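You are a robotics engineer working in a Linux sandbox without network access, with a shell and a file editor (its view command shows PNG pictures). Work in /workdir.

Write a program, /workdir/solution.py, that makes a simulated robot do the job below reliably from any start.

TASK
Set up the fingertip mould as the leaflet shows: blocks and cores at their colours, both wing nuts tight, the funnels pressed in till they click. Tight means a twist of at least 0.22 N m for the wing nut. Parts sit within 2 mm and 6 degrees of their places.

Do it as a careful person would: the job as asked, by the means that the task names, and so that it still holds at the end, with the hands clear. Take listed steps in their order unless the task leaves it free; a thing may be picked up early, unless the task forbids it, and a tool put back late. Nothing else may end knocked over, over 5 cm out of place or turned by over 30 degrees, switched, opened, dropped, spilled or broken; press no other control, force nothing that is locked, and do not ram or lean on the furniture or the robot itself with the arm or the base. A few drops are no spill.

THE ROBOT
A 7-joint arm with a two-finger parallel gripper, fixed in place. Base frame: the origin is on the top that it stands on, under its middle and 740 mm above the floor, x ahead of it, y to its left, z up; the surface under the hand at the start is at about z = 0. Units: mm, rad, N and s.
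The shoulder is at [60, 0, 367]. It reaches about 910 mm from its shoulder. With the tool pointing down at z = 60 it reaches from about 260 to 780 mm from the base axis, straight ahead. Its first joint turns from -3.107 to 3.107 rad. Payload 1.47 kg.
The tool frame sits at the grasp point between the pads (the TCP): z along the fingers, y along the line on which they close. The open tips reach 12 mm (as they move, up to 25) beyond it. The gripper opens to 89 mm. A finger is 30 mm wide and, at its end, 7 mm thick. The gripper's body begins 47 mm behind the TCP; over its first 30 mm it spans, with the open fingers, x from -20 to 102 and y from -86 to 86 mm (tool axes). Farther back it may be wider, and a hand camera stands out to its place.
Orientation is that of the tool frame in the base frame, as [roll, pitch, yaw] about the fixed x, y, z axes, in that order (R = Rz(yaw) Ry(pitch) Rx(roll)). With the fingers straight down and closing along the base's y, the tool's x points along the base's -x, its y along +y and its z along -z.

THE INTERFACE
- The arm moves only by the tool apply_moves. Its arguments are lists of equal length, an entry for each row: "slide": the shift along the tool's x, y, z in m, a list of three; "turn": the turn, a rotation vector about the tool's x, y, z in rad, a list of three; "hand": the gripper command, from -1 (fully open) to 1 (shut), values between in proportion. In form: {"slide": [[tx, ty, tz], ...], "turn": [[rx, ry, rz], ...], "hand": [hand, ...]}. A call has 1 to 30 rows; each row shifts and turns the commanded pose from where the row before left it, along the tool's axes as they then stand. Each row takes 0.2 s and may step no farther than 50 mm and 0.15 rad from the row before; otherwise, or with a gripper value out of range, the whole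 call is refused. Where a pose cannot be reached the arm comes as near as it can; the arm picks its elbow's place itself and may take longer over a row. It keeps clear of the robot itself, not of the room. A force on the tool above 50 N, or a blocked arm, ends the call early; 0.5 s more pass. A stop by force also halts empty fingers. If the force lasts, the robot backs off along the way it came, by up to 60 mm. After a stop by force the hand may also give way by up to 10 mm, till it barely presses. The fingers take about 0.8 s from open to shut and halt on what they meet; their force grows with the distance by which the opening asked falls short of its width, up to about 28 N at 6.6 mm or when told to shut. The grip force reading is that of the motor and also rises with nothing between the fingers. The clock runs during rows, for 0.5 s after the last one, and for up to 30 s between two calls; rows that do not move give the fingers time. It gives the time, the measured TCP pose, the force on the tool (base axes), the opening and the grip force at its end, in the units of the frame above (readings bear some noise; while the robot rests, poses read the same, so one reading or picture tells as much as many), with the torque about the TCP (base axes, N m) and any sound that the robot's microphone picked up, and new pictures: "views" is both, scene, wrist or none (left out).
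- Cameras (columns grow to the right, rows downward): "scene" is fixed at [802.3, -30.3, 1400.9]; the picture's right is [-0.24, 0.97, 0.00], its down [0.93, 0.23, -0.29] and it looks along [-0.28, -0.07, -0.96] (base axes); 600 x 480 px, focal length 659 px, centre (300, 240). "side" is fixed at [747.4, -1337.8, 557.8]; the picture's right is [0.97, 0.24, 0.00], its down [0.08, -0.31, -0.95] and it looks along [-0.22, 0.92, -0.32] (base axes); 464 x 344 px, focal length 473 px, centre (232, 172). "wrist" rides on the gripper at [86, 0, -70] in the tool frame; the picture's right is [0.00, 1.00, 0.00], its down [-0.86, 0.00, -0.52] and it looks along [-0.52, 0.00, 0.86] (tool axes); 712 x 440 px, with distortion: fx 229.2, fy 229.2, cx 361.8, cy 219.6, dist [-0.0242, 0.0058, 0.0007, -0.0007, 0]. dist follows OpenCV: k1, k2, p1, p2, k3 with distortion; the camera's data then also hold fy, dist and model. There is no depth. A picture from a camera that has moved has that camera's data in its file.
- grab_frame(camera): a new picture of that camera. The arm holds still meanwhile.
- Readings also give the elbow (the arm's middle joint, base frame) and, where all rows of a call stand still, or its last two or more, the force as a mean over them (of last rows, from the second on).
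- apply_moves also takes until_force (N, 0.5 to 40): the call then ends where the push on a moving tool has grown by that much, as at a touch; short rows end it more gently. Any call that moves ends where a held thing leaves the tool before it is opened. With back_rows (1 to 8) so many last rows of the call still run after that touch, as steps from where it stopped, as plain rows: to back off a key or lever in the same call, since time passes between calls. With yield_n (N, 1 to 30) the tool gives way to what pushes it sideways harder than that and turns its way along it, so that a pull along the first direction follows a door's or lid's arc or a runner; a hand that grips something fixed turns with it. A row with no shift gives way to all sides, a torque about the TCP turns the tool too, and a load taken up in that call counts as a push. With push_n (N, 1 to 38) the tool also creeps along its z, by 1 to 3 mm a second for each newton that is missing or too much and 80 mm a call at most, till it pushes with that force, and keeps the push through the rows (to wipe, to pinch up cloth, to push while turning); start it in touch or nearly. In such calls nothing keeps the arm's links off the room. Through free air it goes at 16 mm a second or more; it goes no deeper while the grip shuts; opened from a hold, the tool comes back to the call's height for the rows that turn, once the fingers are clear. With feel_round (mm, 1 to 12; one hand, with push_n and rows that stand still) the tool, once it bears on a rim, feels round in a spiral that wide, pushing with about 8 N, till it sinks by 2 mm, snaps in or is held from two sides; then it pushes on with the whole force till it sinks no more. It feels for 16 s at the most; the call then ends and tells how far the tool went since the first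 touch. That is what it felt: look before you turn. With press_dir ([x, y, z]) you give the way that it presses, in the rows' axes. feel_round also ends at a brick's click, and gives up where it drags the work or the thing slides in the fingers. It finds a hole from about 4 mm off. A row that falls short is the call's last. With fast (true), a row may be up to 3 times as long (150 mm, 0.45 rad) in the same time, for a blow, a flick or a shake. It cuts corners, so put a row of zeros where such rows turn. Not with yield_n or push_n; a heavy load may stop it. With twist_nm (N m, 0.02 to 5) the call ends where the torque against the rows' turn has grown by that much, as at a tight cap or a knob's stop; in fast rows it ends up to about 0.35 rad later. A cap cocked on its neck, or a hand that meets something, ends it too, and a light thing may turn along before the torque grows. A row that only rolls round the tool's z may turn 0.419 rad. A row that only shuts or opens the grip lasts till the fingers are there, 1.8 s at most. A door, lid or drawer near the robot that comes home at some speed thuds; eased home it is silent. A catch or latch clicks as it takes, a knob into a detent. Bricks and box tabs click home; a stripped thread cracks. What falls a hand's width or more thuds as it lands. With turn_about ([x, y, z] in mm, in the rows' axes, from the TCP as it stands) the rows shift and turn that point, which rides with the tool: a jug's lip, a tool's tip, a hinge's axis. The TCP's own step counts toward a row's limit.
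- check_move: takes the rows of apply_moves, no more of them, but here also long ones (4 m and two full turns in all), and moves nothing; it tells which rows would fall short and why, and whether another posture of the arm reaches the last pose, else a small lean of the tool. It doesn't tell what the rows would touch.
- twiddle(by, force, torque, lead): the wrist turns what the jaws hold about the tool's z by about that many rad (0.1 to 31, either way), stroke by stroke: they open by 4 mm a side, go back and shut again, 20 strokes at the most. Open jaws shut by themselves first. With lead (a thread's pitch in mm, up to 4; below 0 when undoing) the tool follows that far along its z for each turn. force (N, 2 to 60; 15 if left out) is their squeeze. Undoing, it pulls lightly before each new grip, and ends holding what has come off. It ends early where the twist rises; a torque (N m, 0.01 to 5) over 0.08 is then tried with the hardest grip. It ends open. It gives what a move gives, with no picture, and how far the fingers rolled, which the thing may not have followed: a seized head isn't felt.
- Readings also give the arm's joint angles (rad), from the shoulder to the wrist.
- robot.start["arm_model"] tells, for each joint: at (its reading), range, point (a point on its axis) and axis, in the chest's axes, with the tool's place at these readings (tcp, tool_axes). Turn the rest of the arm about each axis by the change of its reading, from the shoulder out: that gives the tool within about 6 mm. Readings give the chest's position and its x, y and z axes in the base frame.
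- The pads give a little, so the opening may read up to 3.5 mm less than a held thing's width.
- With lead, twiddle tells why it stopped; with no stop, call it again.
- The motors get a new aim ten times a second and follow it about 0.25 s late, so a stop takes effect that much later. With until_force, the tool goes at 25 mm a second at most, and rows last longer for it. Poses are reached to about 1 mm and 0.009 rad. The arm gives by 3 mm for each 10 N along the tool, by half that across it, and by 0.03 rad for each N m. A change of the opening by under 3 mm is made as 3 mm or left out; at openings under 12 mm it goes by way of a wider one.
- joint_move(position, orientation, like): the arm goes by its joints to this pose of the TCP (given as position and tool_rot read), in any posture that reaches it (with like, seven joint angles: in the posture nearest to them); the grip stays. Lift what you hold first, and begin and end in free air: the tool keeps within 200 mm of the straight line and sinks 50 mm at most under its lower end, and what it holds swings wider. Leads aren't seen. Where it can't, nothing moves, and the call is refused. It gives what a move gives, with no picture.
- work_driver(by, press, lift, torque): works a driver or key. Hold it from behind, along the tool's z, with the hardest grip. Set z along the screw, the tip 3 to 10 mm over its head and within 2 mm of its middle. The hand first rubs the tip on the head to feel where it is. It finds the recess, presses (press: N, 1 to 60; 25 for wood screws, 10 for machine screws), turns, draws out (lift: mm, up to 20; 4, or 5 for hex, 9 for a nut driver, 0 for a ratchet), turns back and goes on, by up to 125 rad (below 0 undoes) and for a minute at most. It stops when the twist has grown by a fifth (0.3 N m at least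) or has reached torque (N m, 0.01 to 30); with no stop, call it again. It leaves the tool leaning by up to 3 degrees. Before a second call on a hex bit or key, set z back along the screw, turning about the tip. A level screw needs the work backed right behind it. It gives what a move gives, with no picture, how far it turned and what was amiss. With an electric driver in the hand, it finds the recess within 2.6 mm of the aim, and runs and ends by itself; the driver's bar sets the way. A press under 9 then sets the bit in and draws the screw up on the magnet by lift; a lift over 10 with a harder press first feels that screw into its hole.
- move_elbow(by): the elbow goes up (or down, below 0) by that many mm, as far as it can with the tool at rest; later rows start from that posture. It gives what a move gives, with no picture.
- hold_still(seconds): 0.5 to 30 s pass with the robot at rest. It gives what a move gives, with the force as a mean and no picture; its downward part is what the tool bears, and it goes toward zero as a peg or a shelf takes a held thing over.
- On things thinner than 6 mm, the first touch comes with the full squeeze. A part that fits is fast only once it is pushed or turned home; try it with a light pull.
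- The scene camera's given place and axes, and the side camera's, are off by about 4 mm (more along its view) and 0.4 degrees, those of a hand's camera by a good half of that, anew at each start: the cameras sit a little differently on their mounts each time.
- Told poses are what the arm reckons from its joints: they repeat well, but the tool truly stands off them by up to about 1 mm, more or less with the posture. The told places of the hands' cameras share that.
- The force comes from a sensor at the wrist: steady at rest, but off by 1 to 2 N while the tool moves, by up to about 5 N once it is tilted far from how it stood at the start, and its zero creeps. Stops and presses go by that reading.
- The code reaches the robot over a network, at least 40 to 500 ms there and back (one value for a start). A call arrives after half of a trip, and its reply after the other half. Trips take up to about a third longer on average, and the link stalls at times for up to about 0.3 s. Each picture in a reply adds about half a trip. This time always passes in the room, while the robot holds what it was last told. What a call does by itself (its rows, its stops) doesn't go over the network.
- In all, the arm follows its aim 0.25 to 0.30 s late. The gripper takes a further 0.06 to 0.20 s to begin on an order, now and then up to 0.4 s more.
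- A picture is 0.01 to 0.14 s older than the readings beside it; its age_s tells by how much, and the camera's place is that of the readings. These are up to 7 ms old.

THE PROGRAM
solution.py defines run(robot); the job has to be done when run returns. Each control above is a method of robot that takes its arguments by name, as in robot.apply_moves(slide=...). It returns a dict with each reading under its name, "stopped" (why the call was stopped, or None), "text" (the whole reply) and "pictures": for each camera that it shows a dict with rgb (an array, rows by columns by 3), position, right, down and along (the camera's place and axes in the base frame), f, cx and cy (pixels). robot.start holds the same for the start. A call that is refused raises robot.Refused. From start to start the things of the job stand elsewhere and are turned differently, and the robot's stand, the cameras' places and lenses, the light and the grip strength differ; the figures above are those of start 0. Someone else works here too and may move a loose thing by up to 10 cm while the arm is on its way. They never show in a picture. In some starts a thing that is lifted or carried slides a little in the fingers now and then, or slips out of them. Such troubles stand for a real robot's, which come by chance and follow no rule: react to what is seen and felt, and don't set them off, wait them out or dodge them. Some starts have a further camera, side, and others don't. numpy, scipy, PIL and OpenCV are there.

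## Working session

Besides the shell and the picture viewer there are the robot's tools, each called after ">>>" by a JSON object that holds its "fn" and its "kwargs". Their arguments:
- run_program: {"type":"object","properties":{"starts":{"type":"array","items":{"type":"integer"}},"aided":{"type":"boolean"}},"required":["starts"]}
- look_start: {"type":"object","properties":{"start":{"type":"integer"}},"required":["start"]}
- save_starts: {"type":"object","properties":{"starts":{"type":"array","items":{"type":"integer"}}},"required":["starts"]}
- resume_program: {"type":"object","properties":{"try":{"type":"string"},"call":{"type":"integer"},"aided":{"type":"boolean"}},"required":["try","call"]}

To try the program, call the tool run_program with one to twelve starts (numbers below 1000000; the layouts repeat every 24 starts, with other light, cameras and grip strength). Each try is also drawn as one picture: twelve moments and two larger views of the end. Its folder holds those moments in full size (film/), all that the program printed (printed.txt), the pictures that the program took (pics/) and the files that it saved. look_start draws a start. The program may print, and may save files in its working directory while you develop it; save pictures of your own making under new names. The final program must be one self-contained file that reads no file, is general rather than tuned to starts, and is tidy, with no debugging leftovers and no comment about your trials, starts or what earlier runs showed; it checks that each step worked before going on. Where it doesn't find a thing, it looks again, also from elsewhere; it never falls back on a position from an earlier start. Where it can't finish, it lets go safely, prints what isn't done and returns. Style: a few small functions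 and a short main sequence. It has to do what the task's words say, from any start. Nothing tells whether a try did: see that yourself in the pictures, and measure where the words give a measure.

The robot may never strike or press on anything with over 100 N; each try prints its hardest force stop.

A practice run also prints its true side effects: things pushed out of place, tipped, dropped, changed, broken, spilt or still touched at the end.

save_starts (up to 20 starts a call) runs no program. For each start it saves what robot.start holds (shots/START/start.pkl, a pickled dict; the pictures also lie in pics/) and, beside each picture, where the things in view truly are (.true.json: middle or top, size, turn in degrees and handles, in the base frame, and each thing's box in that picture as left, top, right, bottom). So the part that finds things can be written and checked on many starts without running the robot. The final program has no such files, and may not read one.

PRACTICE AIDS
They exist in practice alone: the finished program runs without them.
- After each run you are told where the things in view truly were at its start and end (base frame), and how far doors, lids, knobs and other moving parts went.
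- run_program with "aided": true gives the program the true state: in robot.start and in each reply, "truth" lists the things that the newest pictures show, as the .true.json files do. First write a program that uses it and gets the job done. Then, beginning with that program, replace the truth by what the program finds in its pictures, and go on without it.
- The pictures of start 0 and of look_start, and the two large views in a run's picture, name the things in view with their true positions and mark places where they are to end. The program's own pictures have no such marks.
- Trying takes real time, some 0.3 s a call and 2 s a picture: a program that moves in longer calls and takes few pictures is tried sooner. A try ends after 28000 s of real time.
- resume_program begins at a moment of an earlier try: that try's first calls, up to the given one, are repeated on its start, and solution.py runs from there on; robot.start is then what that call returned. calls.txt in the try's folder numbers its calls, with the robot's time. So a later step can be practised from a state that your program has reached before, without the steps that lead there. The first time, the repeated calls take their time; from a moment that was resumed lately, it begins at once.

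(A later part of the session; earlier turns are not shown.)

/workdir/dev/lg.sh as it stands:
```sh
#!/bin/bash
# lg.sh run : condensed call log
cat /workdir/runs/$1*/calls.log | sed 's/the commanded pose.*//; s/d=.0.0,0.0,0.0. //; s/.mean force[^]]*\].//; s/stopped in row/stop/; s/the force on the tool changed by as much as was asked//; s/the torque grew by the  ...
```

>>> {"fn": "run_program", "kwargs": {"starts": [0,1,2,4,9,12,16,20], "aided": true}}

```text
start 0: the program ran to its end; ended at 2121 s after 946 calls; force stops 0; side effects: none; picture: runs/032_start0/film.png
truly, at the start (base frame, mm): cavity block middle [256.0, -9.0, 18.0], turned -48.0 degrees; finger core middle [341.0, 89.0, 21.0], turned 79.0 degrees; cavity block middle [192.0, 161.0, 18.0], turned 71.0 degrees; finger core middle [285.0, 182.0, 25.0], turned -45.0 degrees; cavity block middle [385.0, -136.0, 18.0], turned 93.0 degrees; finger core middle [329.0, 138.0, 25.0], turned -45.0 degrees; core plate middle [456.0, 145.0, 16.0], turned -45.0 degrees; keeper bar middle [739.0, -138.0, 17.0], turned -45.0 degrees; wing nut middle [513.0, -270.0, 9.0], turned -25.0 degrees; wing nut middle [484.0, -367.0, 9.0], turned -100.0 degrees; pouring funnel middle [674.0, -244.0, 19.0], turned -96.0 degrees; pouring funnel middle [725.0, -258.0, 36.0], turned -45.0 degrees; pouring funnel middle [751.0, -338.0, 11.0], turned 35.0 degrees
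truly, at the end (base frame, mm): cavity block middle [474.0, -36.0, 26.0], turned -45.0 degrees; finger core middle [469.0, -41.0, 43.0], turned 135.0 degrees; cavity block middle [516.0, -78.0, 26.0], turned -45.0 degrees; finger core middle [512.0, -83.0, 43.0], turned 135.0 degrees; cavity block middle [559.0, -120.0, 26.0], turned -45.0 degrees; finger core middle [553.0, -126.0, 43.0], turned 135.0 degrees; core plate middle [516.0, -78.0, 48.0], turned -45.0 degrees; keeper bar middle [512.0, -83.0, 69.0], turned -45.0 degrees; wing nut middle [588.0, -159.0, 85.0], turned 121.0 degrees; wing nut middle [435.0, -6.0, 85.0], turned 158.0 degrees; pouring funnel middle [526.0, -68.0, 74.0], turned 28.0 degrees; pouring funnel middle [568.0, -111.0, 74.0], turned -121.0 degrees; pouring funnel middle [484.0, -26.0, 74.0], turned -87.0 degrees; leaflet middle [717.0, 99.0, 133.0], turned -48.0 degrees
blue core: it was not found
blue core: it was not found
blue core: it was not found
blue core: it was not found
blue core: it was not found
blue core: it was not found
blue core: it was not found
The mould is set up.
calls 946 time 2781 cpu 391

start 1: the program ran to its end; ended at 844 s after 430 calls; force stops 0; side effects: none; picture: runs/032_start1/film.png
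truly, at the start (base frame, mm): cavity block middle [526.0, -527.0, 18.0], turned -172.0 degrees; finger core middle [281.0, -457.0, 21.0], turned -166.0 degrees; cavity block middle [373.0, -505.0, 18.0], turned 3.0 degrees; finger core middle [294.0, -721.0, 21.0], turned -10.0 degrees; cavity block middle [391.0, -401.0, 18.0], turned -114.0 degrees; finger core middle [270.0, -565.0, 25.0], turned 90.0 degrees; core plate middle [170.0, -477.0, 16.0], turned 90.0 degrees; keeper bar middle [175.0, -80.0, 17.0], turned 90.0 degrees; wing nut middle [410.0, -97.0, 9.0], turned 69.0 degrees; wing nut middle [416.0, -23.0, 9.0], turned -112.0 degrees; pouring funnel middle [226.0, -120.0, 11.0], turned 143.0 degrees; pouring funnel middle [215.0, -70.0, 11.0], turned 52.0 degrees; pouring funnel middle [308.0, 67.0, 11.0], turned 137.0 degrees
truly, at the end (base frame, mm): cavity block middle [290.0, -340.0, 26.0], turned 90.0 degrees; finger core middle [296.0, -340.0, 43.0], turned 90.0 degrees; cavity block middle [290.0, -280.0, 26.0], turned 90.0 degrees; finger core middle [296.0, -279.0, 43.0], turned -90.0 degrees; cavity block middle [290.0, -220.0, 26.0], turned -90.0 degrees; finger core middle [297.0, -220.0, 43.0], turned -90.0 degrees; core plate middle [290.0, -280.0, 48.0], turned 90.0 degrees; keeper bar middle [297.0, -280.0, 69.0], turned 90.0 degrees; wing nut middle [446.0, -193.0, 8.0], turned -120.0 degrees; wing nut middle [416.0, -23.0, 9.0], turned -112.0 degrees; pouring funnel middle [226.0, -120.0, 11.0], turned 143.0 degrees; pouring funnel middle [215.0, -70.0, 11.0], turned 52.0 degrees; pouring funnel middle [308.0, 67.0, 11.0], turned 137.0 degrees
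Stopped: gave up on the wing nut. Not done: fit nuts, fit funnels
calls 430 time 1182 cpu 182

start 2: the program ran to its end; ended at 1434 s after 738 calls; force stops 0; side effects: none; picture: runs/032_start2/film.png
truly, at the start (base frame, mm): cavity block middle [254.0, -15.0, 18.0], turned 2.0 degrees; finger core middle [399.0, 33.0, 21.0], turned 90.0 degrees; cavity block middle [159.0, 33.0, 18.0], turned -54.0 degrees; finger core middle [272.0, 204.0, 21.0], turned 44.0 degrees; cavity block middle [307.0, -181.0, 18.0], turned 27.0 degrees; finger core middle [315.0, 125.0, 21.0], turned 90.0 degrees; core plate middle [456.0, 74.0, 16.0], turned -45.0 degrees; keeper bar middle [739.0, -209.0, 17.0], turned -45.0 degrees; wing nut middle [455.0, -366.0, 9.0], turned -81.0 degrees; wing nut middle [585.0, -356.0, 9.0], turned 80.0 degrees; pouring funnel middle [685.0, -191.0, 11.0], turned -108.0 degrees; pouring funnel middle [660.0, -418.0, 11.0], turned 147.0 degrees; pouring funnel middle [701.0, -534.0, 11.0], turned -65.0 degrees
truly, at the end (base frame, mm): cavity block middle [474.0, -106.0, 26.0], turned -45.0 degrees; finger core middle [469.0, -111.0, 43.0], turned -45.0 degrees; cavity block middle [516.0, -149.0, 26.0], turned 135.0 degrees; finger core middle [511.0, -154.0, 43.0], turned 135.0 degrees; cavity block middle [559.0, -191.0, 26.0], turned -45.0 degrees; finger core middle [553.0, -197.0, 43.0], turned 135.0 degrees; core plate middle [516.0, -149.0, 48.0], turned -45.0 degrees; keeper bar middle [512.0, -154.0, 69.0], turned 135.0 degrees; wing nut middle [435.0, -77.0, 85.0], turned 169.0 degrees; wing nut middle [588.0, -230.0, 85.0], turned -117.0 degrees; pouring funnel middle [685.0, -190.0, 11.0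], turned -109.0 degrees; pouring funnel middle [484.0, -97.0, 74.0], turned -82.0 degrees; pouring funnel middle [526.0, -139.0, 74.0], turned -76.0 degrees; leaflet middle [757.0, 2.0, 133.0], turned -45.0 degrees
funnel: the fingers met something beside it
funnel: the fingers met something beside it
funnel: the fingers met something beside it
funnel: the fingers met something beside it
funnel: the fingers met something beside it
funnel: the fingers met something beside it
funnel: the fingers met something beside it
funnel: the fingers met something beside it
funnel: the fingers met something beside it
funnel: the fingers met something beside it
funnel: the fingers met something beside it
funnel: the fingers met something beside it
Stopped: gave up on the funnel. Not done: fit funnels
calls 738 time 1730 cpu 129

start 4: the program ran to its end; ended at 1049 s after 508 calls; force stops 1, the hardest at 50 N; side effects: none; picture: runs/032_start4/film.png
truly, at the start (base frame, mm): cavity block middle [745.0, -227.0, 18.0], turned 16.0 degrees; finger core middle [565.0, -166.0, 21.0], turned 50.0 degrees; cavity block middle [806.0, -287.0, 18.0], turned 141.0 degrees; finger core middle [762.0, -365.0, 21.0], turned -34.0 degrees; cavity block middle [637.0, -207.0, 18.0], turned -130.0 degrees; finger core middle [601.0, -390.0, 21.0], turned 44.0 degrees; core plate middle [534.0, -428.0, 16.0], turned 135.0 degrees; keeper bar middle [251.0, -145.0, 17.0], turned 135.0 degrees; wing nut middle [427.0, -46.0, 9.0], turned -26.0 degrees; wing nut middle [376.0, 110.0, 9.0], turned -83.0 degrees; pouring funnel middle [357.0, -85.0, 11.0], turned -23.0 degrees; pouring funnel middle [143.0, -154.0, 11.0], turned -57.0 degrees; pouring funnel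 middle [310.0, 64.0, 11.0], turned -160.0 degrees; leaflet middle [267.0, -380.0, 133.0], turned 133.0 degrees; leaflet middle [77.0, -602.0, 133.0], turned -45.0 degrees
truly, at the end (base frame, mm): cavity block middle [516.0, -247.0, 26.0], turned -45.0 degrees; finger core middle [522.0, -243.0, 43.0], turned -45.0 degrees; cavity block middle [474.0, -205.0, 26.0], turned -45.0 degrees; finger core middle [479.0, -200.0, 43.0], turned 135.0 degrees; cavity block middle [432.0, -162.0, 26.0], turned 135.0 degrees; finger core middle [437.0, -157.0, 43.0], turned 135.0 degrees; core plate middle [474.0, -205.0, 48.0], turned 135.0 degrees; keeper bar middle [479.0, -200.0, 69.0], turned 135.0 degrees; wing nut middle [495.0, 11.0, 8.0], turned -89.0 degrees; wing nut middle [376.0, 110.0, 9.0], turned -83.0 degrees; pouring funnel middle [357.0, -85.0, 11.0], turned -23.0 degrees; pouring funnel middle [143.0, -154.0, 11.0], turned -57.0 degrees; pouring funnel middle [310.0, 64.0, 11.0], turned -160.0 degrees
red block: the part slipped out of the fingers
yellow block: it did not go in
keeper bar: the part slipped out of the fingers
wing nut: there is no free way for the arm
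Stopped: gave up on the wing nut. Not done: fit nuts, fit funnels
calls 508 time 1210 cpu 120

start 9: the program ran to its end; ended at 1003 s after 482 calls; force stops 0; side effects: none; picture: runs/032_start9/film.png
truly, at the start (base frame, mm): cavity block middle [191.0, 327.0, 18.0], turned -118.0 degrees; finger core middle [288.0, 269.0, 21.0], turned -107.0 degrees; cavity block middle [266.0, 388.0, 18.0], turned -95.0 degrees; finger core middle [386.0, 439.0, 21.0], turned -110.0 degrees; cavity block middle [171.0, 159.0, 18.0], turned -52.0 degrees; finger core middle [355.0, 352.0, 21.0], turned 105.0 degrees; core plate middle [425.0, 280.0, 16.0], turned -90.0 degrees; keeper bar middle [425.0, -120.0, 17.0], turned -90.0 degrees; wing nut middle [216.0, -133.0, 9.0], turned -46.0 degrees; wing nut middle [277.0, -342.0, 9.0], turned -11.0 degrees; pouring funnel middle [314.0, -73.0, 11.0], turned 90.0 degrees; pouring funnel middle [396.0, -193.0, 11.0], turned -8.0 degrees; pouring funnel middle [296.0, -285.0, 12.0], turned -80.0 degrees; leaflet middle [575.0, 110.0, 133.0], turned -93.0 degrees
truly, at the end (base frame, mm): cavity block middle [310.0, 140.0, 26.0], turned 90.0 degrees; finger core middle [303.0, 140.0, 43.0], turned 90.0 degrees; cavity block middle [310.0, 81.0, 26.0], turned 90.0 degrees; finger core middle [302.0, 81.0, 43.0], turned -90.0 degrees; cavity block middle [310.0, 20.0, 26.0], turned -90.0 degrees; finger core middle [302.0, 20.0, 43.0], turned 90.0 degrees; core plate middle [310.0, 81.0, 48.0], turned -90.0 degrees; keeper bar middle [303.0, 80.0, 69.0], turned -90.0 degrees; wing nut middle [303.0, 188.0, 92.0], turned 30.0 degrees; wing nut middle [140.0, -332.0, 8.0], turned -49.0 degrees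; pouring funnel middle [314.0, -73.0, 11.0], turned 90.0 degrees; pouring funnel middle [396.0, -193.0, 11.0], turned -8.0 degrees; pouring funnel middle [296.0, -285.0, 12.0], turned -80.0 degrees
wing nut: the part slipped out of the fingers
Stopped: gave up on the wing nut. Not done: fit nuts, fit funnels
calls 482 time 1281 cpu 133

start 12: the program ran to its end; ended at 1302 s after 665 calls; force stops 0; side effects: none; picture: runs/032_start12/film.png
truly, at the start (base frame, mm): cavity block middle [216.0, 366.0, 18.0], turned -90.0 degrees; finger core middle [198.0, 159.0, 21.0], turned 150.0 degrees; cavity block middle [187.0, 459.0, 18.0], turned -92.0 degrees; finger core middle [487.0, 421.0, 21.0], turned 130.0 degrees; cavity block middle [146.0, 234.0, 18.0], turned -163.0 degrees; finger core middle [245.0, 267.0, 21.0], turned -131.0 degrees; core plate middle [425.0, 280.0, 16.0], turned -90.0 degrees; keeper bar middle [425.0, -120.0, 17.0], turned -90.0 degrees; wing nut middle [201.0, -176.0, 9.0], turned 76.0 degrees; wing nut middle [229.0, -264.0, 9.0], turned 20.0 degrees; pouring funnel middle [363.0, -184.0, 11.0], turned -23.0 degrees; pouring funnel middle [248.0, -131.0, 11.0], turned -166.0 degrees; pouring funnel middle [504.0, -217.0, 11.0], turned -44.0 degrees; leaflet middle [578.0, 109.0, 133.0], turned -88.0 degrees
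truly, at the end (base frame, mm): cavity block middle [310.0, 140.0, 26.0], turned 90.0 degrees; finger core middle [303.0, 140.0, 43.0], turned 89.0 degrees; cavity block middle [310.0, 80.0, 26.0], turned 90.0 degrees; finger core middle [304.0, 80.0, 43.0], turned 90.0 degrees; cavity block middle [310.0, 20.0, 26.0], turned -90.0 degrees; finger core middle [303.0, 20.0, 43.0], turned -90.0 degrees; core plate middle [310.0, 80.0, 48.0], turned -90.0 degrees; keeper bar middle [303.0, 80.0, 69.0], turned -90.0 degrees; wing nut middle [303.0, 188.0, 85.0], turned -68.0 degrees; wing nut middle [303.0, -28.0, 85.0], turned -118.0 degrees; pouring funnel middle [324.0, 20.0, 74.0], turned -91.0 degrees; pouring funnel middle [324.0, 80.0, 74.0], turned -117.0 degrees; pouring funnel middle [324.0, 140.0, 74.0], turned 100.0 degrees; leaflet middle [578.0, 109.0, 133.0], turned -88.0 degrees
The mould is set up.
calls 665 time 1693 cpu 169

start 16: the program ran to its end; ended at 860 s after 451 calls; force stops 0; side effects: none; picture: runs/032_start16/film.png
truly, at the start (base frame, mm): cavity block middle [266.0, 34.0, 18.0], turned -169.0 degrees; finger core middle [436.0, 86.0, 21.0], turned -31.0 degrees; cavity block middle [192.0, 102.0, 18.0], turned -59.0 degrees; finger core middle [285.0, 182.0, 25.0], turned -45.0 degrees; cavity block middle [334.0, -69.0, 18.0], turned 111.0 degrees; finger core middle [392.0, 68.0, 25.0], turned 50.0 degrees; core plate middle [456.0, 145.0, 16.0], turned -45.0 degrees; keeper bar middle [739.0, -138.0, 17.0], turned -45.0 degrees; wing nut middle [615.0, -195.0, 8.0], turned 108.0 degrees; wing nut middle [503.0, -253.0, 9.0], turned 43.0 degrees; pouring funnel middle [687.0, -174.0, 11.0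], turned -109.0 degrees; pouring funnel middle [725.0, -258.0, 36.0], turned -45.0 degrees; pouring funnel middle [773.0, -272.0, 11.0], turned -163.0 degrees
truly, at the end (base frame, mm): cavity block middle [474.0, -35.0, 26.0], turned 135.0 degrees; finger core middle [468.0, -40.0, 43.0], turned -44.0 degrees; cavity block middle [517.0, -78.0, 26.0], turned -45.0 degrees; finger core middle [511.0, -82.0, 43.0], turned 135.0 degrees; cavity block middle [559.0, -120.0, 26.0], turned 135.0 degrees; finger core middle [554.0, -125.0, 43.0], turned -45.0 degrees; core plate middle [516.0, -77.0, 48.0], turned -45.0 degrees; keeper bar middle [511.0, -83.0, 69.0], turned 135.0 degrees; wing nut middle [425.0, -253.0, 8.0], turned 63.0 degrees; wing nut middle [435.0, -6.0, 92.0], turned 135.0 degrees; pouring funnel middle [687.0, -174.0, 11.0], turned -109.0 degrees; pouring funnel middle [725.0, -258.0, 36.0], turned -45.0 degrees; pouring funnel middle [773.0, -272.0, 11.0], turned -163.0 degrees
wing nut: the fingers missed it
wing nut: the fingers missed it
Stopped: gave up on the wing nut. Not done: fit nuts, fit funnels
calls 451 time 1081 cpu 142

start 20: the program ran to its end; ended at 906 s after 415 calls; force stops 0; side effects: none; picture: runs/032_start20/film.png
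truly, at the start (base frame, mm): cavity block middle [162.0, 274.0, 18.0], turned -96.0 degrees; finger core middle [231.0, 209.0, 21.0], turned 60.0 degrees; cavity block middle [247.0, 461.0, 18.0], turned -84.0 degrees; finger core middle [490.0, 357.0, 21.0], turned -19.0 degrees; cavity block middle [159.0, 136.0, 18.0], turned 13.0 degrees; finger core middle [368.0, 365.0, 7.0], turned -93.0 degrees; core plate middle [425.0, 280.0, 16.0], turned -90.0 degrees; keeper bar middle [425.0, -120.0, 17.0], turned -90.0 degrees; wing nut middle [188.0, -86.0, 9.0], turned -98.0 degrees; wing nut middle [224.0, -219.0, 9.0], turned 168.0 degrees; pouring funnel middle [370.0, -116.0, 11.0], turned -10.0 degrees; pouring funnel middle [304.0, -156.0, 19.0], turned 174.0 degrees; pouring funnel middle [361.0, -326.0, 11.0], turned -116.0 degrees; leaflet middle [576.0, 81.0, 133.0], turned -91.0 degrees
truly, at the end (base frame, mm): cavity block middle [310.0, 140.0, 26.0], turned -90.0 degrees; finger core middle [303.0, 141.0, 43.0], turned 90.0 degrees; cavity block middle [310.0, 80.0, 26.0], turned 90.0 degrees; finger core middle [303.0, 81.0, 43.0], turned 90.0 degrees; cavity block middle [310.0, 20.0, 26.0], turned 90.0 degrees; finger core middle [303.0, 21.0, 43.0], turned 90.0 degrees; core plate middle [310.0, 81.0, 48.0], turned -90.0 degrees; keeper bar middle [304.0, 80.0, 69.0], turned 90.0 degrees; wing nut middle [198.0, 401.0, 8.0], turned -29.0 degrees; wing nut middle [224.0, -219.0, 9.0], turned 168.0 degrees; pouring funnel middle [370.0, -116.0, 11.0], turned -10.0 degrees; pouring funnel middle [304.0, -156.0, 19.0], turned 174.0 degrees; pouring funnel middle [361.0, -326.0, 11.0], turned -116.0 degrees
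Stopped: gave up on the wing nut. Not done: fit nuts, fit funnels
calls 415 time 1234 cpu 197
```

```bash
cd /workdir/dev
for s in 1 20 9 16; do echo "== $s"; ./lg.sh 032_start$s/.. 2>/dev/null | head -0; sed -n '/===== 9 /,$p' ../runs/032_start$s/calls.log | grep '#' | grep -v ' fit ' | sed 's/array//; s/wing nut//' | cut -c1-120 | head -16; done
```

```text
== 1
  # ===== 9 put 
  # locate  (([410.79, -96.63,   6.54]), 89)
  # plan  12 None 0.6s
  # plan  288 None 1.5s
  # plan  96 cost 3.6 w21.8 open37.8 rel31.8 lean 2,8 tcp[-2.73 20.75 10.9 ] 3.5s
  # locate  (([ 459.76, -142.58,    3.56]), 91)
  # plan  12 None 0.2s
  # plan  288 None 0.4s
  # plan  96 None 1.0s
  # locate  (([ 446.58, -173.19,   10.18]), 89)
  # plan  12 None 0.2s
  # plan  288 None 0.5s
  # plan  96 cost 3.2 w21.8 open37.8 rel31.8 lean 11,-8 tcp[-2.67 20.25 10.9 ] 1.8s
  # locate  None
  # locate  (([ 461.11, -162.11,    7.32]), 90)
  # locate  (([ 461.  , -159.68,    3.86]), 89)
== 20
  # ===== 9 put 
  # locate  (([187.62, -85.63,   8.3 ]), 90)
  # plan  12 None 0.2s
  # plan  288 None 0.6s
  # plan  96 cost 3.3 w39.2 open55.2 rel49.2 lean 0,0 tcp[ 0.   17.43 10.5 ] 2.1s
  # locate  (([203.59, 397.43,   5.48]), 89)
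  # plan  12 None 0.1s
  # plan  288 None 0.4s
  # plan  96 cost 5.0 w21.8 open37.8 rel31.8 lean -1,15 tcp[-3.74 21.7  10.9 ] 1.0s
  # locate  (([198.23, 402.17,   6.47]), 90)
  # plan  12 None 0.2s
  # plan  288 None 0.8s
  # plan  96 cost 4.2 w21.8 open37.8 rel31.8 lean -1,15 tcp[-0.38 21.77 10.9 ] 3.2s
  # locate  (([203.55, 400.61,   7.6 ]), 94)
  # plan  12 None 0.1s
  # plan  288 None 0.3s
== 9
  # ===== 9 put 
  # locate  (([ 216.1, -132.8,    8.3]), 90)
  # plan  12 None 0.3s
  # plan  288 cost 6.8 w39.2 open55.2 rel49.2 lean -8,58 tcp[ 0.   19.55 13.02] 2.3s
  # locate  (([206.29, 404.36,  10.9 ]), 0)
  # plan  12 cost 0.6 w39.2 open55.2 rel49.2 lean 0,0 tcp[ 0.    0.   26.93] 2.1s
  # attempts 2
  # ===== 10 put 
  # locate  (([ 278.14, -341.51,    5.54]), 92)
  # plan  12 None 0.1s
  # plan  288 None 0.3s
  # plan  96 cost 6.1 w39.2 open55.2 rel49.2 lean 4,0 tcp[ 0.   22.43 10.5 ] 0.8s
  # locate  (([ 157.79, -321.76,    7.61]), 89)
  # plan  12 None 0.1s
  # plan  288 None 0.3s
  # plan  96 cost 4.8 w21.8 open37.8 rel31.8 lean -2,15 tcp[ 0.38 21.77 10.9 ] 2.3s
== 16
  # ===== 9 put 
  # locate  (([ 502.71, -251.7 ,    7.82]), 93)
  # plan  12 None 0.2s
  # plan  288 cost 9.0 w39.2 open49.2 rel49.2 lean -11,58 tcp[ 0.   22.79 11.43] 2.6s
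  # locate  (([ 437.23, -236.43,   10.9 ]), 0)
  # plan  12 cost 0.4 w39.2 open55.2 rel49.2 lean 0,0 tcp[ 0.    0.   26.93] 1.6s
  # attempts 2
  # ===== 10 put 
  # locate  (([ 614.08, -195.35,    4.41]), 92)
  # plan  12 None 0.3s
  # plan  288 None 1.0s
  # plan  96 None 4.4s
  # locate  (([ 632.15, -220.39,    8.3 ]), 90)
  # plan  12 None 0.4s
  # plan  288 cost 4.2 w39.2 open55.2 rel49.2 lean -7,58 tcp[ 0.   19.26 19.04] 2.1s
  # locate  (([ 419.34, -258.16,    8.42]), 90)
```

```bash
cd /workdir/dev; wc -l src/*; ls; ls ..
```

```text
  143 src/1_geometry.py
  133 src/2_shapes.py
  296 src/3_vision.py
  210 src/4_kinematics.py
  104 src/5_arm.py
  184 src/6_bench.py
  205 src/7_planning.py
  166 src/8_skills.py
  181 src/9_job.py
 1622 total
P1.pkl
build.sh
bundle.py
cals.pkl
e1.py
e2.py
e3.py
e4.py
e5.py
e6.py
found.pkl
lg.sh
lib0.py
lst.py
m1.py
m2.py
m3.py
m4.py
meas.py
montage.py
n1.py
n2.py
n3.py
n4.py
n5.py
n6.py
n7.py
n8.py
off.py
sol.py
src
t1.py
t2.py
t3.py
t5.py
t6.py
t7.py
t8.py
t_col.py
t_m.py
trace.py
truth.py
vis.py
__pycache__
dev
pics
runs
shots
solution.py
start0
view
```

```bash
cd /workdir/dev; cat src/1_geometry.py src/2_shapes.py
```

```text
"""Set up the fingertip mould: blocks, core plate, cores, keeper bar, wing nuts, funnels.

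Lengths are in mm, angles in rad, poses are 4 x 4 matrices. The mould's frame has its origin on
the table under the middle pocket, x along the pockets and y towards the leaflet.
"""
from dataclasses import dataclass, replace
from itertools import product

import cv2
import numpy as np
from scipy.spatial import ConvexHull, cKDTree
from scipy.spatial.transform import Rotation

PI = np.pi
DEG = PI / 180
X, Y, Z = np.eye(3)


class Trouble(Exception):
    """A step did not work out."""


# ---------------------------------------------------------------------------------- geometry

def shift(x=0.0, y=0.0, z=0.0):
    pose = np.eye(4)
    pose[:3, 3] = x, y, z
    return pose


def turn(rotvec):
    pose = np.eye(4)
    pose[:3, :3] = cv2.Rodrigues(np.asarray(rotvec, float))[0]
    return pose


def inverse(pose):
    return np.linalg.inv(pose)


def carry(pose, points):
    return np.asarray(points, float) @ pose[:3, :3].T + pose[:3, 3]


def nudge(pose, twist):
    """The pose shifted and turned about its own origin, in the base's axes."""
    moved = turn(twist[3:]) @ pose
    moved[:3, 3] = pose[:3, 3] + twist[:3]
    return moved


def offset(start, end):
    """The twist that nudges start to end."""
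    rotvec = Rotation.from_matrix(end[:3, :3] @ start[:3, :3].T).as_rotvec()
    return np.concatenate([end[:3, 3] - start[:3, 3], rotvec])


def norm(vectors):
    return np.linalg.norm(vectors, axis=-1)


def unit(vectors):
    return vectors / (norm(vectors)[..., None] + 1e-12)


def wrap(angle):
    return (angle + PI) % (2 * PI) - PI


def heading(vector):
    return np.arctan2(vector[1], vector[0])


def box(xs, ys, zs):
    return np.array(list(product(xs, ys, zs)), float)


def ring(radius, z, x=0.0, y=0.0, corners=20):
    angles = np.arange(corners) * 2 * PI / corners
    return np.column_stack([x + radius * np.cos(angles), y + radius * np.sin(angles), np.full(corners, z)])


def lathe(profile, x=0.0, y=0.0, corners=20):
    return np.vstack([ring(radius, z, x, y, corners) for radius, z in profile])


def oblong(length, width, z, x=0.0, y=0.0, radius=0.0):
    """The outline of a level rectangle with rounded corners, anticlockwise."""
    arc = np.linspace(0, PI / 2, 4) if radius else [0]
    return np.array([[x + sx * (length / 2 - radius) + radius * np.cos(a + k * PI / 2),
                      y + sy * (width / 2 - radius) + radius * np.sin(a + k * PI / 2), z]
                     for k, (sx, sy) in enumerate([(1, 1), (-1, 1), (-1, -1), (1, -1)]) for a in arc])


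def slab(length, width, zs, x=0.0, y=0.0, radius=0.0):
    return np.vstack([oblong(length, width, z, x, y, radius) for z in zs])


class Shape:
    """A body made of convex solids, with the rims of its holes as further edges, and maybe a dark mouth on top."""

    def __init__(self, solids, rims=(), spacing=3.0, mouth=None):
        self.solids, self.mouth = solids, mouth
        self.corners = np.vstack(solids)
        self.middle = (self.corners.min(0) + self.corners.max(0)) / 2
        self.boxes = np.array([[solid.min(0), solid.max(0)] for solid in solids])
        self.radius = norm(self.corners - self.middle).max()
        self.planes, edges, normals, cloud = [], [], [], []
        for solid in solids:
            hull = ConvexHull(solid)
            self.planes.append(np.unique(hull.equations.round(5), axis=0))
            for face, (triangle, neighbours) in enumerate(zip(hull.simplices, hull.neighbors)):
                cloud.append(self.fill(solid[triangle], spacing))
                for k, other in enumerate(neighbours):
                    pair = hull.equations[[face, other], :3]
                    if other > face and pair[0] @ pair[1] < 0.9999:
                        edges.append(solid[np.delete(triangle, k)])
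                        normals.append(pair)
        for rim in rims:
            normal = unit(np.cross(rim[1] - rim[0], rim[2] - rim[1]))
            edges.extend(np.stack([rim, np.roll(rim, -1, 0)], 1))
            normals.extend([[normal, normal]] * len(rim))
        self.edges, self.normals = np.array(edges), np.array(normals)
        cloud = np.vstack([self.corners] + cloud)
        self.cloud = cloud[np.unique(np.round(cloud / spacing), axis=0, return_index=True)[1]]

    @staticmethod
    def fill(triangle, spacing):
        """Points spread over a triangle."""
        count = int(norm(triangle - np.roll(triangle, 1, 0)).max() / spacing) + 1
        a, b = (index / count for index in np.triu_indices(count + 1))
        return np.column_stack([a, b - a, 1 - b]) @ triangle

    def hides(self, points, eye):
        """Which of the points this body hides from the eye (all in its own frame)."""
        hidden = np.zeros(len(points), bool)
        near = norm(np.cross(unit(points - eye), self.middle - eye)) < self.radius
        for planes in self.planes if near.any() else ():
            height = points[near] @ planes[:, :3].T + planes[:, 3] + 0.15
            slope = (eye - points[near]) @ planes[:, :3].T + 1e-9
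            crossing = -height / slope
            hidden[near] |= np.where(slope < 0, crossing, 0).max(1) < np.where(slope > 0, crossing, 1).min(1)
        return hidden
# ------------------------------------------------------------------------------------ things

COLOURS = ("red", "yellow", "blue")
STATIONS = (-60.0, 0.0, 60.0)
STUDS = (-108.0, 108.0)
STUD_Y, FUNNEL_Y, STUD_TOP = -7.0, 14.0, 88.0
WING = [(6.5, 3), (15.6, 7.2), (19.6, 15.8), (18.7, 20), (16.3, 21.8), (11, 21.3), (6.5, 11.5)]

MOULD = Shape([slab(279.4, 89.4, (0, 8)), slab(184, 68, (8, 24))]
              + [lathe([(3.9, 8), (3.9, STUD_TOP - 1), (3, STUD_TOP)], x, STUD_Y, 12) for x in STUDS],
              [oblong(45.2, 51, 24, x) for x in STATIONS])
LABEL = Shape([box((-21, 21), (-46, -33), (7, 23))], spacing=50)
BLOCKS = [Shape([slab(43.9, 49.9, (1.3, 36), radius=1)], [oblong(width, 39.3, 36, radius=5)]) for width in (19.3, 23.3, 27.3)]
PLATE = Shape([slab(244, 54, (0, 8), radius=6)],
              [ring(4.3, 8, x, STUD_Y) for x in STUDS] + [ring(4.85, 8, x, FUNNEL_Y) for x in STATIONS]
              + [oblong(14.5, 8.4, 8, x, STUD_Y) for x in STATIONS])
CORE = Shape([slab(29.6, 17.5, (30.3, 41.7)), slab(12.8, 6.9, (0.3, 30.3))])
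BAR = Shape([slab(239.4, 17.8, (0, 10), radius=3)], [ring(4.3, 10, x) for x in STUDS])
NUT = Shape([lathe([(8.3, 0), (8.3, 11)])]
            + [np.array([[side * x, y, z] for x, z in WING for y in (-1.5, 1.5)]) for side in (-1, 1)], spacing=3)
FUNNEL = Shape([lathe([(4.8, 0), (4.8, 7)]), lathe([(8, 7), (8, 32)]), lathe([(8, 32), (13.5, 41), (13.5, 57)])],
               mouth=ring(12, 57))
CORE_RACK = Shape([slab(170, 26, (3, 26)), slab(186, 26, (0, 3))], [oblong(16, 10, 26, x) for x in (-62, 0, 62)])
FUNNEL_RACK = Shape([slab(150, 26, (3, 14)), slab(166, 26, (0, 3))], [ring(6, 14, x) for x in (-58, 0, 58)])

RESTS = Shape([slab(10, 56, (0, 12), x) for x in (-66, 66)] + [slab(132, 16, (0, 4))])
BOARD = Shape([np.array([[x, y, z] for x in (-210, 210) for y, z in ((-97, 5), (-96, 4), (52, 264), (53, 263))])])
EASEL = Shape([np.array([[x, y, z] for x in (-212, 212) for y, z in ((-100, 0), (50, 268), (100, 268), (100, 0))])], spacing=10)
BEHIND_EASEL = Shape([box((-280, 280), (100, 420), (0, 268))], spacing=30)
STAND = Shape([box((-137, 137), (-132, 212), (68, 101))], spacing=8)
PEDESTAL = Shape([lathe([(118, 0), (118, 68)])], spacing=10)
COLUMN = Shape([lathe([(60, 100), (60, 400)], 60)], spacing=20)
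POLE = Shape([lathe([(35, 100), (35, 1000)], -100, 170, 8)], spacing=25)


def resting(shape, *attitudes):
    """Poses of a shape on the table; an attitude is a tilt about x and y, a range of headings and a height."""
    poses = []
    for tilt_x, tilt_y, headings, height in attitudes:
        pose = turn([tilt_x * DEG, tilt_y * DEG, 0]) @ shift(*-shape.middle)
        pose = shift(z=height - carry(pose, shape.corners)[:, 2].min()) @ pose
        poses += [turn(Z * yaw * DEG) @ pose for yaw in range(0, headings, 3 if shape.radius > 100 else 10)]
    return poses


@dataclass
class Pinch:
    """A way to hold a part: the closing direction, the width, and the patch that the pads should cover."""
    axis: np.ndarray
    up: np.ndarray
    width: float
    patch: np.ndarray
    enough: float
    cost: float


def pinch(axis, width, across, heights, enough, middle=0.0, cost=0.0):
    up = Y if axis[2] else Z
    patch = [a * np.cross(axis, up) + h * up + middle * axis for a in np.linspace(*across, 9) for h in np.linspace(*heights, 9)]
    return Pinch(axis, up, width, np.array(patch), enough, cost)


@dataclass
class Kind:
    """What parts of one sort share.

    turns is the number of headings in which such a part looks the same, rests are the poses in which it
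    lies on the table, stages the tilts (each with a cost) in which it is best put down for a regrasp and
    those of second choice, and drops the heights above its seat at which it may be let go.
    """
    name: str
    shape: Shape
    turns: int
    rests: list
    pinches: list
    stages: list
    drops: tuple = (0,)


BLOCK_KINDS = {colour: Kind(
    "block", shape, 2, resting(shape, (0, 0, 180, 1.3), (90, 0, 360, 0), (0, 90, 360, 0), (180, 0, 180, 0)),
    [pinch(Y, 50, (-21, 21), (2, 36), 0.3), pinch(X, 44, (-24, 24), (2, 36), 0.28), pinch(Z, 36, (-20, 20), (-23, 23), 0.3, 18)],
    [{(0, 0): 0}, {(90, 0): 0, (0, 90): 0}], (0, 6)) for colour, shape in zip(COLOURS, BLOCKS)}
PLATE_KIND = Kind(
    "core plate", PLATE, 1, resting(PLATE, (0, 0, 360, 12), (0, 0, 360, 0)),
    [pinch(Y, 54, (x - 30, x + 30), (0, 8), 0.45, cost=abs(x) / 12) for x in (0, -25, 25)], [{(0, 0): 0}])
BAR_KIND = Kind(
    "keeper bar", BAR, 2, resting(BAR, (0, 0, 180, 12), (0, 0, 180, 0), (90, 0, 180, 0)),
    [pinch(Y, 18, (x - 30, x + 30), (0, 10), 0.3, cost=abs(x) / 12) for x in (0, -25, 25)], [{(0, 0): 0}])
CORE_KIND = Kind(
    "core", CORE, 2, resting(CORE, (0, 0, 180, 0.3), (180, 0, 180, 0), (80, 0, 360, 0), (0, 75, 360, 0)),
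    [pinch(Y, 18, (-15, 15), (30, 42), 0.5), pinch(X, 30, (-9, 9), (30, 42), 0.6),
     pinch(X, 13, (-3.5, 3.5), (2, 28), 0.6, cost=1), pinch(Y, 7, (-6.5, 6.5), (2, 28), 0.6, cost=1)],
    [{(80, 0): 0, (0, 75): 0}], (0, 6, 12, 17))
NUT_KIND = Kind(
    "wing nut", NUT, 2, resting(NUT, (0, 0, 180, 0), (90, 0, 360, 0), (180, 0, 180, 0)),
    [pinch(X, 39.2, (-1.5, 1.5), (14, 19), 1.0), pinch(Z, 21.8, (-6, 6), (-1.5, 1.5), 0.9, 10.9, cost=2)],
    [{(0, 0): 0, (15, 0): 0.4, (25, 0): 1.2}, {(90, 0): 0}])
FUNNEL_KIND = Kind(
    "funnel", FUNNEL, 12, resting(FUNNEL, (60, 0, 360, 0), (81, 0, 360, 0), (102, 0, 360, 0), (0, 0, 1, 0), (180, 0, 1, 0)),
    [pinch(axis, 27, (-1, 1), (41, 57), 0.9) for axis in ring(1, 0, corners=24)[:12]]
    + [pinch(axis, 16, (-1, 1), (10, 28), 0.8, cost=1) for axis in ring(1, 0, corners=24)[[0, 1, -1]]]
    + [pinch(Z, 57, (-2, 2), (0, 4), 0.8, 28.5, cost=2)], [{(81, 0): 0}])


@dataclass(eq=False)
class Thing:
    name: str
    shape: Shape
    pose: np.ndarray = None
    colour: str = None
    kind: Kind = None
    homes: tuple = ()
    placed: bool = False

    @property
    def middle(self):
        return carry(self.pose, self.shape.middle)

    @property
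    def cloud(self):
        return carry(self.pose, self.shape.cloud)

    def at(self, pose):
        return replace(self, pose=pose)

    def hides(self, points, eye):
        local = inverse(self.pose)
        return self.shape.hides(carry(local, points), carry(local, eye))


def new_part(kind, colour):
    return Thing(f"{colour} {kind.name}" if kind.name in ("block", "core") else kind.name, kind.shape, None, colour, kind)
```

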